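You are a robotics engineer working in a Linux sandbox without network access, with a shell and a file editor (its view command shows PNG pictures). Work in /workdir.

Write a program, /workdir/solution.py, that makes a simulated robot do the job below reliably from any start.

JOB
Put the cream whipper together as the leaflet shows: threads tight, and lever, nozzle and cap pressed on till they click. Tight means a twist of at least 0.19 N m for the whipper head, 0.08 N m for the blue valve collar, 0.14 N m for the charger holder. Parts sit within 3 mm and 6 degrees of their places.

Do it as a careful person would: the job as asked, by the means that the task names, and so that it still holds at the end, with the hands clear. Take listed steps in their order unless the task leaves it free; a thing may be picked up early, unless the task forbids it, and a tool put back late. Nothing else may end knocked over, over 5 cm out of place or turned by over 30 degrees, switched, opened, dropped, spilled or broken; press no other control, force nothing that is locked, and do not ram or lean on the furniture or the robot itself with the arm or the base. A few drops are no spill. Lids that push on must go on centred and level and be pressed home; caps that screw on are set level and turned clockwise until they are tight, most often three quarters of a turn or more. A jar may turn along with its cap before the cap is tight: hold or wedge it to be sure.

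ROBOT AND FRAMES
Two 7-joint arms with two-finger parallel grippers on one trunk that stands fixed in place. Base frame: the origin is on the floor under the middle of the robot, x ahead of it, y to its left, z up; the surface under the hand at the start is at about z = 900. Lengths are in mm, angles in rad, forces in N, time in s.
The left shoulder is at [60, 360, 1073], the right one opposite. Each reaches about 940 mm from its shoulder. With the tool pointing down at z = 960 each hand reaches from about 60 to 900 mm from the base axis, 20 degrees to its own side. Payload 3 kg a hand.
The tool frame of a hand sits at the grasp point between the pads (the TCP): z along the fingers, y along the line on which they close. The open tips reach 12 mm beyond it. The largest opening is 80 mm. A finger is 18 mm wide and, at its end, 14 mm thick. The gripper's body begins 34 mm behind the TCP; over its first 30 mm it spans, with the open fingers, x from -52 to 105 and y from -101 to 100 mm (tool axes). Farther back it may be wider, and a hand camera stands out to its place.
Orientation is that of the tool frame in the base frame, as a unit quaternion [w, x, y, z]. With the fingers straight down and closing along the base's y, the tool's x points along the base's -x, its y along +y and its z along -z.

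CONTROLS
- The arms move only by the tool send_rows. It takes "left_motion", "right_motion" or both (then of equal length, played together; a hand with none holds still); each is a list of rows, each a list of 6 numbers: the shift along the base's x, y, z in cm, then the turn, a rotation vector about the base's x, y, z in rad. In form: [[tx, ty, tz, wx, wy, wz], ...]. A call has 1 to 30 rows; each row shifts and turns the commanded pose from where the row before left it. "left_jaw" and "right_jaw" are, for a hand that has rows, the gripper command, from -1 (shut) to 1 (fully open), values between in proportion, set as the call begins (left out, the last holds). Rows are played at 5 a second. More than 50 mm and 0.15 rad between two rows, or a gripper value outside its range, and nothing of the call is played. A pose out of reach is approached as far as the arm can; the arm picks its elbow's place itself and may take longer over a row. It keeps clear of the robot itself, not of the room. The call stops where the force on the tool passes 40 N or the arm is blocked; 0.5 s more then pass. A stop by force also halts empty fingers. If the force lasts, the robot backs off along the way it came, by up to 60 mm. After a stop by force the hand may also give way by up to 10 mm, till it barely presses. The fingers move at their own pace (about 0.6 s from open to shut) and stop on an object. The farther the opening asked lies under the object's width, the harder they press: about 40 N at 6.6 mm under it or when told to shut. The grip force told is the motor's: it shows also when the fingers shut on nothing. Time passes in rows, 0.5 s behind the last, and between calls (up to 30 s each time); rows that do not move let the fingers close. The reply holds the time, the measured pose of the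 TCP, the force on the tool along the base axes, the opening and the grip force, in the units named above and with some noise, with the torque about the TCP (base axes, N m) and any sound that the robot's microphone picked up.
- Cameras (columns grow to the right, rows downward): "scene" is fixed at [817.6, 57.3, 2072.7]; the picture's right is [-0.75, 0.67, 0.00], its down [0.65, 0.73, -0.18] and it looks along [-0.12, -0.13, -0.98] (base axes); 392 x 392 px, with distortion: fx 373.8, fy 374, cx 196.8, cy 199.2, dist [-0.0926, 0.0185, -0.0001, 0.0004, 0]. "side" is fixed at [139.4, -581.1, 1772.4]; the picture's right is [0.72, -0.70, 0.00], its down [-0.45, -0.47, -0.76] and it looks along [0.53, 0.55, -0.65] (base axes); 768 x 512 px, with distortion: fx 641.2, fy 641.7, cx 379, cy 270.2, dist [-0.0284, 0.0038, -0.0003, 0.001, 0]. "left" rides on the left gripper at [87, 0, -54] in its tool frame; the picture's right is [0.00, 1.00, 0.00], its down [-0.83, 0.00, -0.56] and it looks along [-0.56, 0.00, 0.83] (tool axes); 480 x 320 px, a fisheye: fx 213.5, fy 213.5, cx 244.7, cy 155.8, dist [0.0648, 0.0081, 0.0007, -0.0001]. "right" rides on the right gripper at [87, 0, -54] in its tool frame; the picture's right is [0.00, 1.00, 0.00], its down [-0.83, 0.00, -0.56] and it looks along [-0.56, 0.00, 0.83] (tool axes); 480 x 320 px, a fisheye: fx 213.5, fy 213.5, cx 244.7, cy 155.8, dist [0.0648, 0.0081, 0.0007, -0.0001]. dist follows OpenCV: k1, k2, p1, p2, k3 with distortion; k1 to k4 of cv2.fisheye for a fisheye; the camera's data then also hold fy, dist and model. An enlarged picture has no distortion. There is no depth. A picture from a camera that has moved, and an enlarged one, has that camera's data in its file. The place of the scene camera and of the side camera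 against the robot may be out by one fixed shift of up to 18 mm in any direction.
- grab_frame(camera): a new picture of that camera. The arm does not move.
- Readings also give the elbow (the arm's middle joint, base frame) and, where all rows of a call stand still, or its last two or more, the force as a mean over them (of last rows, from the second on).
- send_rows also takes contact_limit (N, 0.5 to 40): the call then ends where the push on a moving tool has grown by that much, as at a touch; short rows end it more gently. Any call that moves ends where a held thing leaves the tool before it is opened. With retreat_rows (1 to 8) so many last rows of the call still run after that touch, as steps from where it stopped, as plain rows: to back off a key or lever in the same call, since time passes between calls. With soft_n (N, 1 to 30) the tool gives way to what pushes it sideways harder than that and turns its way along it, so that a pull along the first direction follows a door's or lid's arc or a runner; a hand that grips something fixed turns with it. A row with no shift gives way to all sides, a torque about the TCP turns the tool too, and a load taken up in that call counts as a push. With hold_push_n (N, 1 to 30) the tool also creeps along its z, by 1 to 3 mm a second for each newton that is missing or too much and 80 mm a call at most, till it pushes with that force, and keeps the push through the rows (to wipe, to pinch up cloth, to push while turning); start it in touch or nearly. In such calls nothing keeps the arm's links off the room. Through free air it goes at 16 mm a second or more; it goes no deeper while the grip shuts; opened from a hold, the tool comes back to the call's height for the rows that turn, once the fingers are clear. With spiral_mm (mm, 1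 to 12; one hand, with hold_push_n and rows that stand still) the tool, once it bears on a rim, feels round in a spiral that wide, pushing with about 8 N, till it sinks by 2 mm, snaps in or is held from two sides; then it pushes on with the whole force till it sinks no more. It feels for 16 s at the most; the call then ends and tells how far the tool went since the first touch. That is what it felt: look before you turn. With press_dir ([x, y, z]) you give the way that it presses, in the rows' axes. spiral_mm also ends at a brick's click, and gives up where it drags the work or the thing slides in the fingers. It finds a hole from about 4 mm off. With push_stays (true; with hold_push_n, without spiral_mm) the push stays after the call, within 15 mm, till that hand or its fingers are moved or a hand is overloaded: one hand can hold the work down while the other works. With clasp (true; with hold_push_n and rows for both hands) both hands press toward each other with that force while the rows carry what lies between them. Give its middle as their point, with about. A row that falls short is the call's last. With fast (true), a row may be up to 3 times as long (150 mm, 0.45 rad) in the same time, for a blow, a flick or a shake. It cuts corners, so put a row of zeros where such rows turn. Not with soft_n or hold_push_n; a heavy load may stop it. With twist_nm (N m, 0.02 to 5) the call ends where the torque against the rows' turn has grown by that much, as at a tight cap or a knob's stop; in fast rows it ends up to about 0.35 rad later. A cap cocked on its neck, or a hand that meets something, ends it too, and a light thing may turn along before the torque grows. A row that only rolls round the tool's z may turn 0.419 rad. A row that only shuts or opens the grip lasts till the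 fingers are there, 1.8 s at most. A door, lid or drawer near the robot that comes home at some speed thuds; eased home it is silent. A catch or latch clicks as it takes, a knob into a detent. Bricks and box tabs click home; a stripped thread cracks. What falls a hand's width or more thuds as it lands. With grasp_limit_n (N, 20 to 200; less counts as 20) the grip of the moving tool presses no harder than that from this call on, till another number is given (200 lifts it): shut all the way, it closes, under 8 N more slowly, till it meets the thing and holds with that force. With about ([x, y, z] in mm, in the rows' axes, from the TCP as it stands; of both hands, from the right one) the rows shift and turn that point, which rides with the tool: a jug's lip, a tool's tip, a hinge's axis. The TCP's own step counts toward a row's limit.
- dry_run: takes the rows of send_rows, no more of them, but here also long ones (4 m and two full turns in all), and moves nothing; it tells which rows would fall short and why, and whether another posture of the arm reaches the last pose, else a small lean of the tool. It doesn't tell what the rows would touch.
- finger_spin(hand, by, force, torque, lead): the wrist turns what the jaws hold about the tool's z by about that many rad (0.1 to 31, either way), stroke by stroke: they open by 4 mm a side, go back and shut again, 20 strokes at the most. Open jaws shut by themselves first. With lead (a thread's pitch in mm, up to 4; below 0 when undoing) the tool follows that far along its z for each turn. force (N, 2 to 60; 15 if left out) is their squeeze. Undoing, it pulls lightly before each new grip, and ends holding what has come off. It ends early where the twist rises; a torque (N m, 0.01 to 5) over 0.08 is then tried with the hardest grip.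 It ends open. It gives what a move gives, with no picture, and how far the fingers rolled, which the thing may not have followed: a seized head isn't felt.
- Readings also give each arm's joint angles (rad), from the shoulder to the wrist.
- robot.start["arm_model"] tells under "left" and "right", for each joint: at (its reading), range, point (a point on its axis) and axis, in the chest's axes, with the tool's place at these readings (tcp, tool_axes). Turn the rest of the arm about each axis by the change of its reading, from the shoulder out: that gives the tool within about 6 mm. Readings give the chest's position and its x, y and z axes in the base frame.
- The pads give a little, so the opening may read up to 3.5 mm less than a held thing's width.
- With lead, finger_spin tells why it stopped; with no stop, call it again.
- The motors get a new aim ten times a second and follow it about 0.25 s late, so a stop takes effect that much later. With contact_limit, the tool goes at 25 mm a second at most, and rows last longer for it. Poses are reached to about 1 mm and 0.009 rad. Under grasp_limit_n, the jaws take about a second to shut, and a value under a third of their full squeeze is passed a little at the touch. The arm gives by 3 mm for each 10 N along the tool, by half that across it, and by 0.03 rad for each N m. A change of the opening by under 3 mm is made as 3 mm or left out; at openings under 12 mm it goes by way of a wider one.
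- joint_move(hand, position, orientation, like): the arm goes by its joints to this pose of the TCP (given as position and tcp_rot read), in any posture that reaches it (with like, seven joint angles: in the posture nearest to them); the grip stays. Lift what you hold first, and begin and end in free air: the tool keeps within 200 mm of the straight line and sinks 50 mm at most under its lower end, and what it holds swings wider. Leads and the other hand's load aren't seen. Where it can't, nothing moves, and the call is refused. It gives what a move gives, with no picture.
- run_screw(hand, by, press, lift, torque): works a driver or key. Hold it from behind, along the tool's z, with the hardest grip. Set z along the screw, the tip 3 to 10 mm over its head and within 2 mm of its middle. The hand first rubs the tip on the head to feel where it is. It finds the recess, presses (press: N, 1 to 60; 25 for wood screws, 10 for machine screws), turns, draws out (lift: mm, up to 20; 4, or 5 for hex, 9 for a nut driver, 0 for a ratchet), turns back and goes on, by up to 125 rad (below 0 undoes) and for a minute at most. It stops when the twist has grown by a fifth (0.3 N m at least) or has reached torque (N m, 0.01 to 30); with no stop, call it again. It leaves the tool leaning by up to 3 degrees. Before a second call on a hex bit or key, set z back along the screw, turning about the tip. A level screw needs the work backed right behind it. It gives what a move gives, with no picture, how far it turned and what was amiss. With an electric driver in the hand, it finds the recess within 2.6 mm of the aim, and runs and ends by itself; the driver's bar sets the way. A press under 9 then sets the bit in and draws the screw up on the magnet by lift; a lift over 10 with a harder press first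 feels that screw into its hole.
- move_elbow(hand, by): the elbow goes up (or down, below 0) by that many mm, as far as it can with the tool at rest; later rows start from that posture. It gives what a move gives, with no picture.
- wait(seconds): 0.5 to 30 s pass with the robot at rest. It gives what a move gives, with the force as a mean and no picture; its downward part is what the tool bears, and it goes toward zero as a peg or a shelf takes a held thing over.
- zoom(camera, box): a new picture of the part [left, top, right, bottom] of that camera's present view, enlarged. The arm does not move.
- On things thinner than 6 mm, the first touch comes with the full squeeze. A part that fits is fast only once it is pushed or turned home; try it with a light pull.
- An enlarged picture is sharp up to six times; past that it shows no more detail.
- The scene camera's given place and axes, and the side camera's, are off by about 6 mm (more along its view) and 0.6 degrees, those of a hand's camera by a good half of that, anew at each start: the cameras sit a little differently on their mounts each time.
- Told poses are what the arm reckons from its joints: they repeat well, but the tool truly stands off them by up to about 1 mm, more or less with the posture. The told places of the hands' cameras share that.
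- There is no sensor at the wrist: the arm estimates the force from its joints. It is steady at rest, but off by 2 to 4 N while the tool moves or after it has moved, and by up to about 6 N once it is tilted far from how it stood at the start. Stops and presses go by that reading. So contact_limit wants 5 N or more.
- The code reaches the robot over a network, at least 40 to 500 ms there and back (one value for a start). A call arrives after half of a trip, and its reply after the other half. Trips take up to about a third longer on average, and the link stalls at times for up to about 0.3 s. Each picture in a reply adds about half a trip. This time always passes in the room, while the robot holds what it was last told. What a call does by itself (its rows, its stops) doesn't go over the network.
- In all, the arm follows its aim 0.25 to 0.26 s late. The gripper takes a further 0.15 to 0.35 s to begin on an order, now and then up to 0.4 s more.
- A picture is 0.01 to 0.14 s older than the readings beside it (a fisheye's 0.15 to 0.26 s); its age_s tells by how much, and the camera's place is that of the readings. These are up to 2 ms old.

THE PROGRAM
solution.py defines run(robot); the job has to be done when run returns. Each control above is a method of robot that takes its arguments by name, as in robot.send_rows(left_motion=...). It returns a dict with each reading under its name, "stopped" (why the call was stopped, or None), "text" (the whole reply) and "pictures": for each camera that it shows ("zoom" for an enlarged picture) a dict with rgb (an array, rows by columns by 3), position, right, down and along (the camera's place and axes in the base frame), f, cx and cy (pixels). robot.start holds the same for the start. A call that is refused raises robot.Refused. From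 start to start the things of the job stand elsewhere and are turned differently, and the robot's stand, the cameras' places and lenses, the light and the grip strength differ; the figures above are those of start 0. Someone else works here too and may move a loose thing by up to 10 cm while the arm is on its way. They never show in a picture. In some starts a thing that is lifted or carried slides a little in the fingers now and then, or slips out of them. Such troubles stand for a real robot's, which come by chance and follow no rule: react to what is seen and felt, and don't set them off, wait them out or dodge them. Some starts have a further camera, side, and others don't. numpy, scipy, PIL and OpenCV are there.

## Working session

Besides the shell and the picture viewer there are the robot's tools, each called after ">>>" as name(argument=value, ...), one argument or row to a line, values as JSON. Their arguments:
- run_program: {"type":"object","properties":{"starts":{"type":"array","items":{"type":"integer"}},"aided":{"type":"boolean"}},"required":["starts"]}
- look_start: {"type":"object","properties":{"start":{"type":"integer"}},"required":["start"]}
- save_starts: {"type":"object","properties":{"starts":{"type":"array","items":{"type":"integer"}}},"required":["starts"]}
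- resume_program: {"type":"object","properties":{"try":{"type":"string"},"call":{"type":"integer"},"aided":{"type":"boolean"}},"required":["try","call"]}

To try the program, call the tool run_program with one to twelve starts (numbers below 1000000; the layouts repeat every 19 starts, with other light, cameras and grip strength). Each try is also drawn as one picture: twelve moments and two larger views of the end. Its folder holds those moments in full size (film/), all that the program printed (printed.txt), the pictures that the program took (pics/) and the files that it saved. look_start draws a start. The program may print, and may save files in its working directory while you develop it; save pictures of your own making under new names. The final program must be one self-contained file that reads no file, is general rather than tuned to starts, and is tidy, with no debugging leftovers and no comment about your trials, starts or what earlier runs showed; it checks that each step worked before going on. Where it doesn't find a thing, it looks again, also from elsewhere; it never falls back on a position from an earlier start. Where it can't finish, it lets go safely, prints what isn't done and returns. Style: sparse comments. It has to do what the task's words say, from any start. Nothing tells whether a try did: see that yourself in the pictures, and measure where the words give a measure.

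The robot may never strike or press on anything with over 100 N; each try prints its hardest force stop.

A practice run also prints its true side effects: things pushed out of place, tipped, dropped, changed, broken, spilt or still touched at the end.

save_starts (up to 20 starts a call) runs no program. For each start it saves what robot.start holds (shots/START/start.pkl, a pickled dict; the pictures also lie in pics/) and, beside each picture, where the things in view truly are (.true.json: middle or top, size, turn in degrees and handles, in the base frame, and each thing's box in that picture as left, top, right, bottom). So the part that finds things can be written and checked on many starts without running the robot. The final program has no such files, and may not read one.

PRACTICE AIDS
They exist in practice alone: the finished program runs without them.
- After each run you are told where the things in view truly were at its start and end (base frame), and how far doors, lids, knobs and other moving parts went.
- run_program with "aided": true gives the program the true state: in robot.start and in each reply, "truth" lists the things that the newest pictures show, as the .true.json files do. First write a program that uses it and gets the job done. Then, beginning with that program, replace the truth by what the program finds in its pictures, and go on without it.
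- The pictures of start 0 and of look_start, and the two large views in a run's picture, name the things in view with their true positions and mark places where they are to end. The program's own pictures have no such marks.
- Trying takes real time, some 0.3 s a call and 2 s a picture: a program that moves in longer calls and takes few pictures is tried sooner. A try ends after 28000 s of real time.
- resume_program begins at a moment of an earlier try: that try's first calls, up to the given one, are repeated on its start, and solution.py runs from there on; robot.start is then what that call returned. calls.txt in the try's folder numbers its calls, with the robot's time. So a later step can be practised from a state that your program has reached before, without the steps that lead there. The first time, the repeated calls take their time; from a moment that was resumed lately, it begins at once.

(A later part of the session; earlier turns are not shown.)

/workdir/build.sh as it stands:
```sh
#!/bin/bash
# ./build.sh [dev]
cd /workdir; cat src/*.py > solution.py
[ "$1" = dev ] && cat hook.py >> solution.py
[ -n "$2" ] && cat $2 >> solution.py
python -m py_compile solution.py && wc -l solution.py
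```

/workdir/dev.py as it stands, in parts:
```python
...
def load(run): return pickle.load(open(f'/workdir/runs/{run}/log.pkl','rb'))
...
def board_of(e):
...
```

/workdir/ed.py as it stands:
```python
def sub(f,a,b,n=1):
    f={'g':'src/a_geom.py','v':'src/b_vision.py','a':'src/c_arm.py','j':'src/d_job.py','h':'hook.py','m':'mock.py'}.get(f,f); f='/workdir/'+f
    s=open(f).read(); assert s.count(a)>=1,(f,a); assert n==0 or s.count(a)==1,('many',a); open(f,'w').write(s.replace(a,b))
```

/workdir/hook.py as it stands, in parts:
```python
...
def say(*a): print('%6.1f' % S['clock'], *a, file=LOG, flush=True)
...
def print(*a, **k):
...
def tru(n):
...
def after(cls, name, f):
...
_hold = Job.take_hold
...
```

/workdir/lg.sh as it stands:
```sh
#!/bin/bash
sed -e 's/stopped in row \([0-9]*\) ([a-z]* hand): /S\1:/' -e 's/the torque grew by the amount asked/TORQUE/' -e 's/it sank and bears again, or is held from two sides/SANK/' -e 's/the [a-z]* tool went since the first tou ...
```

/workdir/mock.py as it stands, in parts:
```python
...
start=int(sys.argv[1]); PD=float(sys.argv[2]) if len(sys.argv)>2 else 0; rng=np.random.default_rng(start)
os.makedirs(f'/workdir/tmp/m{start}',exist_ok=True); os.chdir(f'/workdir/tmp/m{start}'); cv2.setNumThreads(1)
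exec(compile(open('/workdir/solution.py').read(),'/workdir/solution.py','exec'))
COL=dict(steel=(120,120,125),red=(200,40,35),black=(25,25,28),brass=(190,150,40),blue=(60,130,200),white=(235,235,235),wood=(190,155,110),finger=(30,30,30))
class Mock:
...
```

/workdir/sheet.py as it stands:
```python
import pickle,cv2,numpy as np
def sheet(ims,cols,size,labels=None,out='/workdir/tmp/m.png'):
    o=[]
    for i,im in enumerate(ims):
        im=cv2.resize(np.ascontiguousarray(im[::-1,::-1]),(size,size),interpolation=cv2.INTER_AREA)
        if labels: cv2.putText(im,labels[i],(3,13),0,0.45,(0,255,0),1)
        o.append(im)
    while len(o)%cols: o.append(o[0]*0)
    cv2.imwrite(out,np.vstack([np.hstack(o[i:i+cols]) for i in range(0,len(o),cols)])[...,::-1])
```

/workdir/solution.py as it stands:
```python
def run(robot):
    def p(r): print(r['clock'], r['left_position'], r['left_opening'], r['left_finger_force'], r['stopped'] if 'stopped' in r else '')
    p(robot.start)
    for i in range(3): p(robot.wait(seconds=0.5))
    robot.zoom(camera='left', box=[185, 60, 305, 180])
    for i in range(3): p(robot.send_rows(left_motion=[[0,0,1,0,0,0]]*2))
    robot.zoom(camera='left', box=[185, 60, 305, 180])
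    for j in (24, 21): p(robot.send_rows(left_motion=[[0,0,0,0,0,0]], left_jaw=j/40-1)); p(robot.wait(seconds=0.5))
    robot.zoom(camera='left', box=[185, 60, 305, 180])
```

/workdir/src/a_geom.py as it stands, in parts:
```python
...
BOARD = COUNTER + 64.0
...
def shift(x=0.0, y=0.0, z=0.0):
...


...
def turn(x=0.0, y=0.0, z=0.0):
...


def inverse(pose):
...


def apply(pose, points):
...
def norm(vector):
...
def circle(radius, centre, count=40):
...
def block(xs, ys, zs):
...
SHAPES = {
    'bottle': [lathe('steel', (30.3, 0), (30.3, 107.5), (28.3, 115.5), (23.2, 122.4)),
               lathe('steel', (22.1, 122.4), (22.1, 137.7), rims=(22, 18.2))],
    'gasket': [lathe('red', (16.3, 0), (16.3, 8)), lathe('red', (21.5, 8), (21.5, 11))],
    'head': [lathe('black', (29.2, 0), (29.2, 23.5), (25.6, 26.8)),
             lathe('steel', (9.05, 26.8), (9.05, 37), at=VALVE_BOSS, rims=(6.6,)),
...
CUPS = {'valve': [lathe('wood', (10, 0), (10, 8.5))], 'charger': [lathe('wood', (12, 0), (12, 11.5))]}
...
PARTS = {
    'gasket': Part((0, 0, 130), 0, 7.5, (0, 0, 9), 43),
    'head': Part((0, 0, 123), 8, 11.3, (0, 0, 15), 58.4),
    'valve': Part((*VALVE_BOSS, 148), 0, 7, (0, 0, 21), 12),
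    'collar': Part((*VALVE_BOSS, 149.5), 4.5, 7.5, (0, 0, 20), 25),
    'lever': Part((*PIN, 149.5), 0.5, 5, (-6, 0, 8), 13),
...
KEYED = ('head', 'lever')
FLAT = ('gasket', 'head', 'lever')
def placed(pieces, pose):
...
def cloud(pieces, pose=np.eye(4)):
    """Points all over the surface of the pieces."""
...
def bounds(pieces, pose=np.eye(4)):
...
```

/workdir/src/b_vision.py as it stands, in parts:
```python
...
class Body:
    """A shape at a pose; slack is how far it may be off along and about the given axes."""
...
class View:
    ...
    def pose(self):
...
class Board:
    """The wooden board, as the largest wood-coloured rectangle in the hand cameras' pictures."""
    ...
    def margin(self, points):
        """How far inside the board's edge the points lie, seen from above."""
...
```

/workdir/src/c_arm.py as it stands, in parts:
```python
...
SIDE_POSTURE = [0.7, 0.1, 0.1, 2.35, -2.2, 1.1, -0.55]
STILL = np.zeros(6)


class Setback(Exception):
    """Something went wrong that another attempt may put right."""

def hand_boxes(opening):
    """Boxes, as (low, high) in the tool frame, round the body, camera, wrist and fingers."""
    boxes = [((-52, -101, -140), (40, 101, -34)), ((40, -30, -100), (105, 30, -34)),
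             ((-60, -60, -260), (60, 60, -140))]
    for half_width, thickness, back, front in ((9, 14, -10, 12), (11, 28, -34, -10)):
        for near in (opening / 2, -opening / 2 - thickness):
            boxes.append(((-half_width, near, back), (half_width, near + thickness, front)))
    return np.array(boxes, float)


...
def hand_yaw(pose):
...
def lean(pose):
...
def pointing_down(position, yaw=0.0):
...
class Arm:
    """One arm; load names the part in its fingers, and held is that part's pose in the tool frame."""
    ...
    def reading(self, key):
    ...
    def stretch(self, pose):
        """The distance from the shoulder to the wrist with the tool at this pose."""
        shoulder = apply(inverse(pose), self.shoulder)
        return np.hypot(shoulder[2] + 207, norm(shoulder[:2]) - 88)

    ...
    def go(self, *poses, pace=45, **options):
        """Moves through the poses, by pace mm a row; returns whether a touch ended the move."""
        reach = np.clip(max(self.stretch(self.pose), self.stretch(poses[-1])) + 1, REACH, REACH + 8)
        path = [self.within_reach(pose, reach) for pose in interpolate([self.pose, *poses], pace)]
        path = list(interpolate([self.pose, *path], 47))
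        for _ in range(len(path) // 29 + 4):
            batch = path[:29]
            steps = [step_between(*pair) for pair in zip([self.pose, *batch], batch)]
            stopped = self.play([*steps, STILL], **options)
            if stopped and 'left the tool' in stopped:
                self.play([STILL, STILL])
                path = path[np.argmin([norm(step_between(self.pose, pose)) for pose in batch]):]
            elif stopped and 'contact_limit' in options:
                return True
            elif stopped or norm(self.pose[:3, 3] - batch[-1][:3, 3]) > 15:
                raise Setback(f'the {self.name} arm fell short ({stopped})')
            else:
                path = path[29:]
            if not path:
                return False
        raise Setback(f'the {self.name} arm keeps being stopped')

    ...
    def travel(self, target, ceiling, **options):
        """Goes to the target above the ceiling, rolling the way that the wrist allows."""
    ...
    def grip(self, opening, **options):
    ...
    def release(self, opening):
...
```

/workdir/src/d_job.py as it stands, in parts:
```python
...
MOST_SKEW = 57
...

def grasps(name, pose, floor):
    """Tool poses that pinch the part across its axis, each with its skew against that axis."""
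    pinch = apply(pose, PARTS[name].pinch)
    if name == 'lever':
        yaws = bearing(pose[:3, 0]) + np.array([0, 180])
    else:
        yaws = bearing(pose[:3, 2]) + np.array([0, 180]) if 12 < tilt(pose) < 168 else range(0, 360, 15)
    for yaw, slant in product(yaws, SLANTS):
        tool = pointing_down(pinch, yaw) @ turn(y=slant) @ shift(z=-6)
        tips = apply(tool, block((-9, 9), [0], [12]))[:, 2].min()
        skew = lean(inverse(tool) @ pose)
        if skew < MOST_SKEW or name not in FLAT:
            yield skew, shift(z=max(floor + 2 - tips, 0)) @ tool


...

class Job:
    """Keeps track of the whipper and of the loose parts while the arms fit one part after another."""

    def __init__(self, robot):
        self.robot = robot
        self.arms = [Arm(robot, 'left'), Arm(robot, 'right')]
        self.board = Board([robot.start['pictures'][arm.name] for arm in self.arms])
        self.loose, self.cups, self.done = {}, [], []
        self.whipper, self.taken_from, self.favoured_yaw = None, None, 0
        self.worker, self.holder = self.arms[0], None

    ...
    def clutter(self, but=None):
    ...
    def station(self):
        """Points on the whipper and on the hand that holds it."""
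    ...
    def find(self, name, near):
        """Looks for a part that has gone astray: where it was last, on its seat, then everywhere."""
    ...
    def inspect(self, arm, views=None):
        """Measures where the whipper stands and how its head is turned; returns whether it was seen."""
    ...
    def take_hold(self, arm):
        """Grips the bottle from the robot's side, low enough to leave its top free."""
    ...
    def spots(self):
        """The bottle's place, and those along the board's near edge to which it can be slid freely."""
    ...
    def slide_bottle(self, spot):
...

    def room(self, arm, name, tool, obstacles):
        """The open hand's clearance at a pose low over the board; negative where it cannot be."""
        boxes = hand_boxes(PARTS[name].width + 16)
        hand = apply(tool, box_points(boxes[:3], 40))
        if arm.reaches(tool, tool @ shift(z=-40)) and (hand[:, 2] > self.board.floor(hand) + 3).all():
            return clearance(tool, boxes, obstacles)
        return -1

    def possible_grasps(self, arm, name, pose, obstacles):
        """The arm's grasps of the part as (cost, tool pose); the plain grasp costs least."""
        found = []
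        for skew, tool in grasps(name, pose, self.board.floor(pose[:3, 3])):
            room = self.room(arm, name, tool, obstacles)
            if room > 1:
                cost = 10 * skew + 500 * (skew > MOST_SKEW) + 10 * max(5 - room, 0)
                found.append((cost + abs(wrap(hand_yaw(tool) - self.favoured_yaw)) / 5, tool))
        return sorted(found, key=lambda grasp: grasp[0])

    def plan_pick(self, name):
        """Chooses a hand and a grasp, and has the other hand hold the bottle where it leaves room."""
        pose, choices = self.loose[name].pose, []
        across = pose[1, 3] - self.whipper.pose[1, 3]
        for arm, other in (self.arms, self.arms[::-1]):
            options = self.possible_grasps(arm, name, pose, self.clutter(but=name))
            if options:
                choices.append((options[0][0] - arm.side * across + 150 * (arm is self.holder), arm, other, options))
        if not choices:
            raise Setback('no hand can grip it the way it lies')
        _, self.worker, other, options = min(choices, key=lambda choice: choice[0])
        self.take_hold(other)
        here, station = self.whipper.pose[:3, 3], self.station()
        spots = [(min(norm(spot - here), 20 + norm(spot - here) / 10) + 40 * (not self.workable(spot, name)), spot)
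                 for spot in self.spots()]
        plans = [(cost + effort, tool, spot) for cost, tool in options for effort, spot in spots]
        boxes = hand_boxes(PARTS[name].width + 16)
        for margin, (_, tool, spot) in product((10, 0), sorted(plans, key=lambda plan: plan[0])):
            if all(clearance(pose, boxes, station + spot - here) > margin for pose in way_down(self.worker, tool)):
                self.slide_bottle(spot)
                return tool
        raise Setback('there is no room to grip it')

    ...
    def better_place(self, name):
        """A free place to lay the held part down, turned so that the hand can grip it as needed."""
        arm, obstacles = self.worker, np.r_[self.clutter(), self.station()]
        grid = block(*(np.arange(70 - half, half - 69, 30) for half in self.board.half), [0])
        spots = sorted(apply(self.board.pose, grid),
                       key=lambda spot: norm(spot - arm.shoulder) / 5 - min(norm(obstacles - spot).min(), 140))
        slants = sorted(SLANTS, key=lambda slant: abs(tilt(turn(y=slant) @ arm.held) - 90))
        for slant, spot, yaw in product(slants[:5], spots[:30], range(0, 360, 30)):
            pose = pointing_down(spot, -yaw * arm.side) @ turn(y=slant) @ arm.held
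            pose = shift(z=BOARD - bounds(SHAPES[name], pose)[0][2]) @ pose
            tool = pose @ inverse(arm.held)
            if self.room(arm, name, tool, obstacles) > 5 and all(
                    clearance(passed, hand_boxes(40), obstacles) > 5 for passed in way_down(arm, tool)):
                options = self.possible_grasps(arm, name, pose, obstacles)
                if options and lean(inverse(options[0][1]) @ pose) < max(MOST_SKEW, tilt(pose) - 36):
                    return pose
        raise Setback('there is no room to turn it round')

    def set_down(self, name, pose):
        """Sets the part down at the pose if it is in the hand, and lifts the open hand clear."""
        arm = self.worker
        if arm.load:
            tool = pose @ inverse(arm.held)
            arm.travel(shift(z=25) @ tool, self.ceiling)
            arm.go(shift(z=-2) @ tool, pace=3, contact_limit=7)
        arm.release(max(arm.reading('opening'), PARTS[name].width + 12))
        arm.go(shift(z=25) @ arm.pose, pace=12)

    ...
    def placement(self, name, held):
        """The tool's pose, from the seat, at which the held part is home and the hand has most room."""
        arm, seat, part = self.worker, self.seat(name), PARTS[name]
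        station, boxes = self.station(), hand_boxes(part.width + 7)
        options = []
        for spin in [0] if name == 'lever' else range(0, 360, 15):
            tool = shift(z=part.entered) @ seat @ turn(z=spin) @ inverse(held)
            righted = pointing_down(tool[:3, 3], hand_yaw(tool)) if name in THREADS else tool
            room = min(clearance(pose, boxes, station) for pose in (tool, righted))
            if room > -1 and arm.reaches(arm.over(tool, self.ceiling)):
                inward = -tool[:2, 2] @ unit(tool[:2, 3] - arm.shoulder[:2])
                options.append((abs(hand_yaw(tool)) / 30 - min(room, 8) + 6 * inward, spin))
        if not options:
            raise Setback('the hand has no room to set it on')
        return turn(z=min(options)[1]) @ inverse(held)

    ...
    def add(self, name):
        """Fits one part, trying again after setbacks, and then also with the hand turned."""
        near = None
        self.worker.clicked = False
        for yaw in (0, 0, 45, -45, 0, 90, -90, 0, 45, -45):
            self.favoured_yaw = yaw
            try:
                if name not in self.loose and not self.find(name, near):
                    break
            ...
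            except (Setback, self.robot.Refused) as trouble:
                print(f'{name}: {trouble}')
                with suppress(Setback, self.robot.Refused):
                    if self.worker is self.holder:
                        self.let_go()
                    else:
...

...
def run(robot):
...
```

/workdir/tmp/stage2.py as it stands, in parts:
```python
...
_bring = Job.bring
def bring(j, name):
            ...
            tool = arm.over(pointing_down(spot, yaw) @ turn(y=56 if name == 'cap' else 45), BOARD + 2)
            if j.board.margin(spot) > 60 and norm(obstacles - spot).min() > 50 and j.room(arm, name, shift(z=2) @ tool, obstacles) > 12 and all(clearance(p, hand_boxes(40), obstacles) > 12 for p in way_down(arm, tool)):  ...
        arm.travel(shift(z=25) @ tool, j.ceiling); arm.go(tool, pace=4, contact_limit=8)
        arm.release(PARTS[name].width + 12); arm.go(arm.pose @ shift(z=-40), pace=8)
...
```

```bash
cd /workdir && cat > tmp/e2.py <<'E'
from ed import sub
sub('j','''def grasps(name, pose, floor):
    """Tool poses that pinch the part across its axis, each with its skew against that axis."""
    pinch = apply(pose, PARTS[name].pinch)
''','''def pinching(point, yaw, slant, floor):
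    """The tool pose that pinches the point, with the fingertips kept just above the floor."""
    tool = pointing_down(point, yaw) @ turn(y=slant) @ shift(z=-6)
    tips = apply(tool, block((-9, 9), [0], [12]))[:, 2].min()
    return shift(z=max(floor + 2 - tips, 0)) @ tool


def grasps(name, pose, floor):
    """Tool poses that pinch the part across its axis, each with its skew against that axis."""
''')
sub('j','''        tool = pointing_down(pinch, yaw) @ turn(y=slant) @ shift(z=-6)
        tips = apply(tool, block((-9, 9), [0], [12]))[:, 2].min()
        skew = lean(inverse(tool) @ pose)
        if skew < MOST_SKEW or name not in FLAT:
            yield skew, shift(z=max(floor + 2 - tips, 0)) @ tool
''','''        tool = pinching(apply(pose, PARTS[name].pinch), yaw, slant, floor)
        skew = lean(inverse(tool) @ pose)
        if skew < MOST_SKEW or name not in FLAT:
            yield skew, tool
''')
sub('j','''    def room(self, arm, name, tool, obstacles):
        """The open hand's clearance at a pose low over the board; negative where it cannot be."""
        boxes = hand_boxes(PARTS[name].width + 16)
''','''    def room(self, arm, opening, tool, obstacles):
        """The open hand's clearance at a pose low over the board; negative where it cannot be."""
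        boxes = hand_boxes(opening)
''')
sub('j','room = self.room(arm, name, tool, obstacles)','room = self.room(arm, PARTS[name].width + 16, tool, obstacles)')
sub('j','if self.room(arm, name, tool, obstacles) > 5 and all(','if self.room(arm, 40, tool, obstacles) > 5 and all(')
sub('j','''        if not choices:
            raise Setback('no hand''','''        if not choices:
            self.slide_free(name)
            raise Setback('no hand''')
sub('j','''    def plan_pick(self, name):''','''    def slide_free(self, name):
        """Pinches a hemmed-in part wherever there is room, and slides it a little toward open space."""
        arm, body = self.worker, self.loose[name]
        points, obstacles = cloud(body.pieces, body.pose), np.r_[self.clutter(but=name), self.station()]
        middle = np.mean(bounds(body.pieces, body.pose), axis=0)
        floor, options = self.board.floor(middle), []
        for share, yaw, slant in product((0, 0.6, -0.6), range(0, 360, 15), (0, 30, -30)):
            tool = pinching(middle + share * (body.pose[:3, 3] - middle), yaw, slant, floor)
            opening = 2 * abs(apply(inverse(tool), points)[:, 1]).max() + 10
            room = min(self.room(arm, opening, pose, obstacles) for pose in (tool, shift(z=40) @ tool))
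            if opening < 80 and room > 0:
                options.append((abs(slant) / 10 + abs(share) + opening / 20 - min(room, 6), opening, tool))
        if options:
            _, opening, tool = min(options, key=lambda option: option[0])
            end = max([end for end in circle(30, middle) if self.board.floor(end) == floor], key=lambda end: min(
                norm(obstacles - end).min(), abs(self.board.margin(end)), 70) - norm(end - arm.shoulder) / 5)
            arm.travel(shift(z=40) @ tool, self.ceiling, jaw=opening, contact_limit=10)
            if not arm.go(tool, pace=4, contact_limit=8):
                arm.grip(0, grasp_limit_n=20)
                arm.go(shift(*end - middle) @ tool, pace=4, contact_limit=8)

    def plan_pick(self, name):''')
sub('tmp/stage2.py','j.room(arm, name, shift','j.room(arm, 44, shift')
sub('tmp/stage2.py','''        arm.travel(shift(z=25) @ tool, j.ceiling); arm.go''','''        else: return _bring(j, name)
        arm.travel(shift(z=25) @ tool, j.ceiling); arm.go''')
E
export PYTHONPATH=.:$PYTHONPATH; python tmp/e2.py; grep -n "def slide_free" -A24 src/d_job.py | tail -8; grep -E " 25[0-9]\.[0-9] s" runs/016_start61/calls.txt;  grep -E " 49[0-9]\.[0-9] s" runs/016_start57/calls.txt; grep -B8 "STAGED lay" runs/016_start61/log.txt | cut -c1-200
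```

```text
273-            if not arm.go(tool, pace=4, contact_limit=8):
274-                arm.grip(0, grasp_limit_n=20)
275-                arm.go(shift(*end - middle) @ tool, pace=4, contact_limit=8)
276-
277-    def plan_pick(self, name):
278-        """Chooses a hand and a grasp, and has the other hand hold the bottle where it leaves room."""
279-        pose, choices = self.loose[name].pose, []
280-        across = pose[1, 3] - self.whipper.pose[1, 3]
140 251.3 s send_rows
141 252.1 s send_rows
142 253.5 s send_rows
143 258.7 s send_rows
144 258.8 s zoom
145 259.0 s zoom
270 492.2 s send_rows
271 493.7 s send_rows
272 495.0 s send_rows
273 496.4 s send_rows
274 498.9 s send_rows
275 499.0 s zoom
276 499.1 s zoom
 188.7    twist 0.77 F 31 | head 624,-40,1087 y184 t0 | bottle 624,-40,964 y-11 t0
 198.8 probe head 0.4 | head 625,-41,1087 y184 t0 | bottle 625,-41,964 y-11 t0
 198.8 PRINT head: tight at 0.77 N m (+0.4 mm)
 205.5 inspect left q0.72 err [-0.5 -0.1  0. ] dyaw -0.2 cam [-0.6 -2.   1.1 -0.1 -0.2 -0.1]
 205.5 read_head q0.72 err [-0.5 -0.1  0. ] dyaw -0.2 | head 625,-41,1087 y184 t0
 213.5 PLAN valve left yaw -120 lean 0 bottle [623.7 -25.2] | bottle 624,-25,964 y-10 t0
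 219.2 inspect left q0.71 err [-0.2 -0.3  0. ] dyaw 0.2 cam [-0.7 -2.   1.1 -0.1 -0.2 -0.1]
 232.7 gripped valve q0.88 skew 0 err [ 0.1  0.3 -0. ] o 10.9 32.7
 251.3 PRINT valve: STAGED lay, yaw 109
```

```bash
cd /workdir && cat > mkresume.py <<'E'
"""python mkresume.py RUN CLOCK NPARTS -> tmp/resume.py (append with ./build.sh dev tmp/resume.py); state from first picture at/after CLOCK"""
from dev import *
L=load(sys.argv[1]); t=float(sys.argv[2]); i=next(i for i,e in enumerate(L) if e['clock']>=t); e=L[i]
cam={h:next((x['error'].tolist(),x['weight'].tolist()) for x in L[i::-1] if x['hand']==h) for h in('left','right')}
first=next(x for x in L if x['whipper'] is not None)
open('tmp/resume.py','w').write(f'''
_init = Job.__init__
def init(j, robot):
    robot.start['pictures'] = {{h: robot.r.grab_frame(camera=h)['pictures'][h] for h in ('left', 'right')}}
    _init(j, robot)
    j.board.pose, j.board.half = np.array({board_of(L[-1]).pose.tolist()}), np.array([155, 390])
    for a in j.arms:
        a.camera.error, a.camera.weight = map(np.array, {cam}[a.name]); a.camera.calibrated = True
    for a in j.arms: a.reply = dict(robot.start)
    robot.start['left_joint angles'] = robot.start['right_joint angles'] = [0.1, 0.03, 0.07, 1.45, 0, 1.65, 0.2]
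    j.worker, j.holder = j.arms[::{1 if e['hand']=='left' else -1}]
    j.done = {e['done']}; j.loose = {{n: Body(SHAPES[n], np.array(p), (5, 5, 0, 0, 0, 15 * (n in KEYED))) for n, p in { {n:p.tolist() for n,p in e['loose'].items()} }.items()}}
    j.cups = [Body(CUPS[n], np.array(p)) for n, p in { {n:first['loose'][n].tolist() for n in CUPS} }.items()]
    j.whipper = Body(SHAPES['bottle'] + [p for n in j.done for p in placed(SHAPES[n], shift(*PARTS[n].seat))], np.array({e['whipper'].tolist()}), quality=.7)
Job.__init__ = init
def assemble(j):
    todo = [n for n in PARTS if n not in j.done][:{sys.argv[3]}]
    if todo[0] not in j.loose: j.find(todo[0], j.worker.pose[:3, 3])
    for name in todo:
        j.add(name); j.done.append(name); j.whipper.pieces = j.whipper.pieces + placed(SHAPES[name], shift(*PARTS[name].seat)); j.inspect(j.worker)
Job.assemble = assemble
''')
E
export PYTHONPATH=.:$PYTHONPATH; python - <<'E'
from ed import sub
sub('j','''    except (Setback, robot.Refused) as trouble:
        print(f'Stopped''','''    except Exception as trouble:
        print(f'Stopped''')
sub('h','''_run = run
''','''_assemble = Job.assemble
def assemble(j):
    try: _assemble(j)
    except Setback: raise
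    except Exception: say(traceback.format_exc()); raise
Job.assemble = assemble
_run = run
''')
E
python mkresume.py 016_start61 254 1 && ./build.sh dev tmp/resume.py
```

```text
1477 solution.py
```

>>> resume_program(
  try="016_start61",
  call=142,
  aided=true,
)

```text
start 61: the program ran to its end; ended at 331 s after 57 calls; force stops 0; side effects: none; picture: runs/018_start61/film.png
truly, at the start (base frame, mm): whipper bottle middle [710.0, -160.0, 1033.0], turned -90.0 degrees; red gasket middle [650.0, -10.0, 969.0], turned -90.0 degrees; brass valve middle [650.0, 110.0, 977.0], turned -90.0 degrees; cream charger middle [795.0, -310.0, 997.0], turned -90.0 degrees; whipper head middle [780.0, -5.0, 982.0], turned -90.0 degrees; blue valve collar middle [780.0, 120.0, 983.0], turned -90.0 degrees; blue lever middle [651.0, -300.0, 972.0], turned -90.0 degrees; charger holder middle [795.0, -400.0, 1000.0], turned -90.0 degrees; white nozzle middle [665.0, -400.0, 986.0], turned -90.0 degrees; red nozzle cap middle [725.0, -480.0, 972.0], turned -90.0 degrees; pastry board middle [735.0, -160.0, 938.0], turned -90.0 degrees
truly, at the end (base frame, mm): whipper bottle middle [624.0, -25.0, 1033.0], turned -100.0 degrees; red gasket middle [624.0, -25.0, 1099.0], turned -100.0 degrees; brass valve middle [633.0, 95.0, 970.0], turned -162.0 degrees; cream charger middle [795.0, -310.0, 997.0], turned -90.0 degrees; whipper head middle [624.0, -25.0, 1106.0], turned 94.0 degrees; blue valve collar middle [780.0, 120.0, 983.0], turned -90.0 degrees; blue lever middle [651.0, -300.0, 972.0], turned -90.0 degrees; charger holder middle [795.0, -400.0, 1000.0], turned -90.0 degrees; white nozzle middle [665.0, -400.0, 986.0], turned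 -90.0 degrees; red nozzle cap middle [725.0, -480.0, 972.0], turned -90.0 degrees; silicone spatula middle [640.0, 520.0, 906.0], turned -90.0 degrees
truly, parts that move: kitchen scale tare button slides from 0 (shut) to 2 (open) mm: -0 at the start, -0 to -0 on the way, -0 at the end; dial turns from 0 (shut) to 355 (open) degrees: 0 at the start, 0 to 0 on the way, 0 at the end
valve: no hand can grip it the way it lies
valve: no hand can grip it the way it lies
valve: no hand can grip it the way it lies
valve: no hand can grip it the way it lies
valve: no hand can grip it the way it lies
valve: no hand can grip it the way it lies
valve: no hand can grip it the way it lies
valve: no hand can grip it the way it lies
valve: no hand can grip it the way it lies
valve: no hand can grip it the way it lies
Stopped: the valve could not be found or fitted.
Not fitted: valve, collar, lever, charger, holder, nozzle, cap.
```

```bash
cd /workdir && export PYTHONPATH=.:$PYTHONPATH; python - <<'E'
from ed import sub
sub('j','''        arm, body = self.worker, self.loose[name]
        points, obstacles = cloud(body.pieces, body.pose), np.r_[self.clutter(but=name), self.station()]
        middle = np.mean(bounds(body.pieces, body.pose), axis=0)
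''','''        arm, body = self.worker, self.loose[name]
        middle = np.mean(bounds(body.pieces, body.pose), axis=0)
        self.take_hold()
        self.slide_bottle(min(self.spots(), key=lambda spot: abs(norm(spot - middle) - 220)))
        points, obstacles = cloud(body.pieces, body.pose), np.r_[self.clutter(but=name), self.station()]
''')
sub('j','''    def take_hold(self, arm):
        """Grips the bottle from the robot's side, low enough to leave its top free."""
''','''    def take_hold(self):
        """Has the other hand grip the bottle from the robot's side, low enough to leave its top free."""
        arm = next(arm for arm in self.arms if arm is not self.worker)
''')
sub('j','''self.take_hold(next(arm for arm in self.arms if arm is not self.worker))''','self.take_hold()')
sub('j','''        for arm, other in (self.arms, self.arms[::-1]):
''','''        for arm in self.arms:
''')
sub('j','(arm is self.holder), arm, other, options))','(arm is self.holder), arm, options))')
sub('j','''        _, self.worker, other, options = min(choices, key=lambda choice: choice[0])
        self.take_hold(other)
''','''        _, self.worker, options = min(choices, key=lambda choice: choice[0])
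        self.take_hold()
''')
sub('h','''def take_hold(j, arm):
    t = S['clock']
    try: _hold(j, arm)''','''def take_hold(j):
    t = S['clock']; arm = j.arms[j.worker is j.arms[0]]
    try: _hold(j)''')
sub('h','''_grip = Arm.grip
''','''after(Job, 'slide_free', lambda j, r, n: say('slide_free', j.worker.pose[:3, 3], 'yaw %.0f' % hand_yaw(j.worker.pose), j.worker.reading('opening'), tru(n), tru('bottle')))
_grip = Arm.grip
''')
E
./build.sh dev tmp/resume.py
```

```text
1481 solution.py
```

>>> resume_program(
  try="016_start61",
  call=142,
  aided=true,
)

```text
start 61: the program ran to its end; ended at 467 s after 91 calls; force stops 0; side effects: none; picture: runs/019_start61/film.png
truly, at the start (base frame, mm): whipper bottle middle [710.0, -160.0, 1033.0], turned -90.0 degrees; red gasket middle [650.0, -10.0, 969.0], turned -90.0 degrees; brass valve middle [650.0, 110.0, 977.0], turned -90.0 degrees; cream charger middle [795.0, -310.0, 997.0], turned -90.0 degrees; whipper head middle [780.0, -5.0, 982.0], turned -90.0 degrees; blue valve collar middle [780.0, 120.0, 983.0], turned -90.0 degrees; blue lever middle [651.0, -300.0, 972.0], turned -90.0 degrees; charger holder middle [795.0, -400.0, 1000.0], turned -90.0 degrees; white nozzle middle [665.0, -400.0, 986.0], turned -90.0 degrees; red nozzle cap middle [725.0, -480.0, 972.0], turned -90.0 degrees; pastry board middle [735.0, -160.0, 938.0], turned -90.0 degrees
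truly, at the end (base frame, mm): whipper bottle middle [635.0, -120.0, 1033.0], turned -100.0 degrees; brass valve middle [624.0, 66.0, 970.0], turned -162.0 degrees; cream charger middle [795.0, -310.0, 997.0], turned -90.0 degrees; whipper head middle [635.0, -120.0, 1106.0], turned 94.0 degrees; blue valve collar middle [780.0, 120.0, 983.0], turned -90.0 degrees; blue lever middle [651.0, -300.0, 972.0], turned -90.0 degrees; charger holder middle [795.0, -400.0, 1000.0], turned -90.0 degrees; white nozzle middle [665.0, -400.0, 986.0], turned -90.0 degrees; red nozzle cap middle [725.0, -480.0, 972.0], turned -90.0 degrees; silicone spatula middle [640.0, 520.0, 906.0], turned -90.0 degrees
truly, parts that move: dial turns from 0 (shut) to 355 (open) degrees: 0 at the start, 0 to 0 on the way, 0 at the end; kitchen scale tare button slides from 0 (shut) to 2 (open) mm: -0 at the start, -0 to -0 on the way, -0 at the end
valve: no hand can grip it the way it lies
valve: the right arm fell short (None)
valve: the right arm fell short (None)
valve: the right arm fell short (None)
valve: the right arm fell short (None)
valve: the right arm fell short (None)
valve: the right arm fell short (None)
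valve: the right arm fell short (None)
valve: the right arm fell short (None)
valve: the right arm fell short (None)
Stopped: the valve could not be found or fitted.
Not fitted: valve, collar, lever, charger, holder, nozzle, cap.
```

```bash
cd /workdir; head -30 runs/019_start61/log.txt | ./lg.sh | cut -c1-330
```

```text
 259 scan left [622.8 121.9]
 259   found collar q0.00 err [1.5 1.3 0. ]
 259   found lever q0.00 err [-1.7  0.4  0. ] dyaw 0.5
 259   found holder q0.00 err [-1.6  2.1  0. ]
 259   found nozzle q0.00 err [-1.4  0.5  0. ]
 259   found charger q0.00 err [-1.5  1.3  0. ]
 259   found cap q0.00 err [-2.3  0.7  0. ]
 259   found valve q0.67 err [-0.3  0.   2. ] tilt 90/true 90
 284.4 slide_free [623.3  67.  978.2] yaw 45 25.5 | valve 624,67,962 y-72 t90 | bottle 635,-120,964 y-11 t0
 284.4 PRINT valve: no hand can grip it the way it lies
 284.4 trouble [623.3  67.  978.2] | valve 624,67,962 y-72 t90
 287.4 cleared | valve 623,68,986 y-72 t90
 290.6 scan left [636.2  82.7]
 290.6   found valve q0.75 err [ 0.2 -0.8  2. ] tilt 90/true 90
 307.5 inspect left q0.78 err [ 0.3 -0.6  0. ] dyaw -0.2 cam [-0.9 -1.8  0.9 -0.1 -0.1 -0.1]
 327.2 hold left q0.52 [ 633.9 -121.  1018.8] | bottle 635,-120,964 y-11 t0
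 327.2 PLAN valve right yaw 108 lean 36 bottle [ 635.3 -120.6] | bottle 635,-120,964 y-11 t0
 334.9 inspect right q0.71 err [ 0.3 -0.4  0. ] dyaw 0.2 cam [-0.1  0.9  1.1 -0.2 -0.1 -0.1]
 341.9     travel/go [ 582.9   60.8 1171.9] F [-0.9 -0.3  0.5] o 28.3 0.1 | valve 624,66,962 y-72 t90 right hand out of reach,approached as far as the arm can: row 24 (row 24: the arm would meet the other arm; short by 8 mm and 0.122 rad)
 341.9 PRINT valve: the right arm fell short (None)
 341.9 trouble [ 582.9   60.8 1171.9] | valve 624,66,962 y-72 t90
 344 cleared | valve 624,66,962 y-72 t90
 349 scan right [628.2  53.1]
 349   found valve q0.79 err [-0.1 -0.2  2. ] tilt 90/true 90
 349 PLAN valve right yaw 109 lean 36 bottle [ 635.3 -120.4] | bottle 635,-120,964 y-11 t0
 356.9     travel/go [ 572.2   64.9 1176.7] F [0.5 1.  1.5] o 27.8 0.1 | valve 624,66,962 y-72 t90 right hand out of reach,approached as far as the arm can: row 17 (row 17: the arm would meet the other arm; short by 3 mm and 0.052 rad)
 356.9 PRINT valve: the right arm fell short (None)
 356.9 trouble [ 572.2   64.9 1176.7] | valve 624,66,962 y-72 t90
 358.7     set_down/go [ 572.2   64.7 1184.5] F [-0.1  0.9  0.2] o 27.8 0.1 | valve 624,66,962 y-72 t90 right hand out of reach,approached as far as the arm can: row 2 (row 2: the arm would meet the other arm; short by 8 mm and 0 rad)
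 363.9 scan right [628.1  53.7]
```

```bash
cd /workdir && export PYTHONPATH=.:$PYTHONPATH; python - <<'E'
from ed import sub
sub('j','''arm.release(max(arm.reading('opening'), PARTS[name].width + 12))''','''arm.release(max(arm.reading('opening') + 6, PARTS[name].width + 12))''')
sub('j','''class Job:
''','''def crossing(arm, tool, bottle):
    """How far the arm's wrist comes over to the side of the arm that holds the bottle."""
    return max(arm.side * (bottle[1] - apply(tool, WRIST)[1]), 0)


class Job:
''')
sub('j','''        pose, choices = self.loose[name].pose, []
        across = pose[1, 3] - self.whipper.pose[1, 3]
        for arm in self.arms:
            options = self.possible_grasps(arm, name, pose, self.clutter(but=name))
            if options:
                choices.append((options[0][0] - arm.side * across + 150 * (arm is self.holder), arm, options))
''','''        choices = []
        for arm in self.arms:
            options = self.possible_grasps(arm, name, self.loose[name].pose, self.clutter(but=name))
            if options:
                cost, tool = options[0]
                cost += 3 * crossing(arm, tool, self.whipper.pose[:3, 3]) + 150 * (arm is self.holder)
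                choices.append((cost + 500 * self.hindered.count(arm), arm, options))
''')
sub('j','''        plans = [(cost + effort, tool, spot) for cost, tool in options for effort, spot in spots]
''','''        plans = [(cost + effort + 2 * crossing(self.worker, tool, spot), tool, spot)
                 for cost, tool in options for effort, spot in spots]
''')
sub('j',"raise Setback('there is no room to grip it')","raise Hindrance('there is no room to grip it')")
sub('j',"raise Setback('there is no room to turn it round')","raise Hindrance('there is no room to turn it round')")
sub('j',"raise Setback('the hand has no room to set it on')","raise Hindrance('the hand has no room to set it on')")
sub('a',"raise Setback(f'the {self.name} arm fell short ({stopped})')","raise Hindrance(f'the {self.name} arm fell short ({stopped or \"out of reach\"})')")
sub('a','''def hand_boxes(opening):''','''class Hindrance(Setback):
    """A lack of room or reach, which the other hand may not have."""


def hand_boxes(opening):''')
sub('a','''STILL = np.zeros(6)
''','''STILL = np.zeros(6)
WRIST = (0, 0, -207)
''')
sub('a','''        shoulder = apply(inverse(pose), self.shoulder)
        return np.hypot(shoulder[2] + 207, norm(shoulder[:2]) - 88)''','''        shoulder = apply(inverse(pose), self.shoulder) - WRIST
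        return np.hypot(shoulder[2], norm(shoulder[:2]) - 88)''')
sub('j','''        self.loose, self.cups, self.done = {}, [], []
''','''        self.loose, self.cups, self.done, self.hindered = {}, [], [], []
''')
sub('j','''        near = None
        self.worker.clicked = False
''','''        near, self.hindered, self.worker.clicked = None, [], False
''')
sub('j','''                print(f'{name}: {trouble}')
''','''                print(f'{name}: {trouble}')
                if isinstance(trouble, Hindrance):
                    self.hindered.append(self.worker)
''')
E
./build.sh dev tmp/stage2.py; export OMP_NUM_THREADS=1 OPENBLAS_NUM_THREADS=1; (B="(760,-60)" timeout 500 python mock.py 3 0.3 > tmp/o0.txt 2>&1 & B="(610,90)" timeout 500 python mock.py 6 0.3 > tmp/o1.txt 2>&1; wait); cut -c1-170 tmp/o0.txt; echo; cut -c1-170 tmp/o1.txt
```

```text
1502 solution.py
Stopped: the bottle is nowhere to be seen.
Not fitted: gasket, head, valve, collar, lever, charger, holder, nozzle, cap.

gasket: in place (+0.2 mm)
WARN hands left head [ 575.1   68.  1115. ] -0.24950604127742793 42.0 ['fasten', 'screw']
head: tight at 0.25 N m (+0.2 mm)
valve: it is no longer where it was seen
WARN hit collar valve [598.  420.  949.4] ['set_down', 'set_down']
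valve: it is no longer where it was seen
valve: it is no longer where it was seen
valve: it is no longer where it was seen
valve: it is no longer where it was seen
WARN hit valve valve [590.2 379.3 916.9] ['plan_pick', 'slide_free']
valve: no hand can grip it the way it lies
valve: it is no longer where it was seen
valve: no hand can grip it the way it lies
valve: it is no longer where it was seen
valve: no hand can grip it the way it lies
Stopped: the valve could not be found or fitted.
Not fitted: valve, collar, lever, charger, holder, nozzle, cap.
```

```bash
cd /workdir && export PYTHONPATH=.:$PYTHONPATH; python - <<'E'
from ed import sub
sub('m','run(Mock())','''M=Mock()
if 'B' in os.environ:
    def binit(b,p): b.pose=shift(*M.b+[25,0],BOARD); b.half=np.array([158,393])
    Board.__init__=binit
run(M)''')
E
export OMP_NUM_THREADS=1 OPENBLAS_NUM_THREADS=1; (B="(760,-60)" timeout 560 python mock.py 3 0.3 > tmp/o0.txt 2>&1 & B="(610,90)" timeout 560 python mock.py 6 0.3 > tmp/o1.txt 2>&1; wait); cut -c1-170 tmp/o0.txt; echo; cut -c1-170 tmp/o1.txt
```

```text
landed gasket [716.4  74.8 964. ] tilt 0.0 dir 0 bottle [682.1 -83. ]
gasket: it slipped out of the fingers
gasket: no hand can grip it the way it lies
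gasket: in place (+0.2 mm)
WARN hands left head [ 682.2   52.  1115. ] -0.20246643303347867 42.0 ['fasten', 'screw']
head: tight at 0.25 N m (+0.2 mm)
landed valve [727.9 257.  970. ] tilt 90.0 dir -166 bottle [682.  67.]
valve: it slipped out of the fingers
WARN hit head valve [ 680.6   61.  1137.3] ['attempt', 'fasten']
valve: in place (+0.0 mm)
landed collar [864.2 240.1 976.5] tilt 90.0 dir -47 bottle [682.  82.]
collar: it slipped out of the fingers
collar: it has to be gripped from another side
collar: tight at 0.25 N m (+0.2 mm)
lever: clicked on (+0.2 mm)
charger: in place (+0.2 mm)
holder: STAGED lay, yaw -80
holder: tight at 0.25 N m (+0.2 mm)
nozzle: clicked on (+0.2 mm)
cap: STAGED lay, yaw -77
cap: it has to be gripped from another side
cap: clicked on (+0.2 mm)
The whipper is assembled.

gasket: in place (+0.0 mm)
WARN hands left head [ 532.1   67.  1115. ] -0.2580607411976672 41.99999999999994 ['fasten', 'screw']
head: tight at 0.25 N m (+0.2 mm)
valve: in place (+0.2 mm)
collar: tight at 0.25 N m (+0.2 mm)
lever: clicked on (+0.0 mm)
charger: in place (+0.2 mm)
holder: tight at 0.25 N m (+0.2 mm)
nozzle: clicked on (+0.2 mm)
cap: clicked on (+0.2 mm)
The whipper is assembled.
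```

```bash
cd /workdir && export PYTHONPATH=.:$PYTHONPATH OMP_NUM_THREADS=1 OPENBLAS_NUM_THREADS=1; ./build.sh dev; cp solution.py tmp/mocksol.py; sed -i "s#open('/workdir/solution.py').read(),'/workdir/solution.py'#open(os.environ.get('SOL','/workdir/solution.py')).read(),os.environ.get('SOL','/workdir/solution.py')#" mock.py; cat > mockloop.sh <<'E'
#!/bin/bash
# ./mockloop.sh PROB s1 s2 ...  (uses tmp/mocksol.py) -> tmp/mo_S.txt
export PYTHONPATH=.:$PYTHONPATH OMP_NUM_THREADS=1 OPENBLAS_NUM_THREADS=1 SOL=/workdir/tmp/mocksol.py; cd /workdir; p=$1; shift
for s in "$@"; do nice -n 19 timeout 1500 python mock.py $s $p > tmp/mo_$s.txt 2>&1; done
E
chmod +x mockloop.sh; nohup setsid ./mockloop.sh 0.5 $(seq 100 118) >/dev/null 2>&1 &
```

```text
1473 solution.py
```

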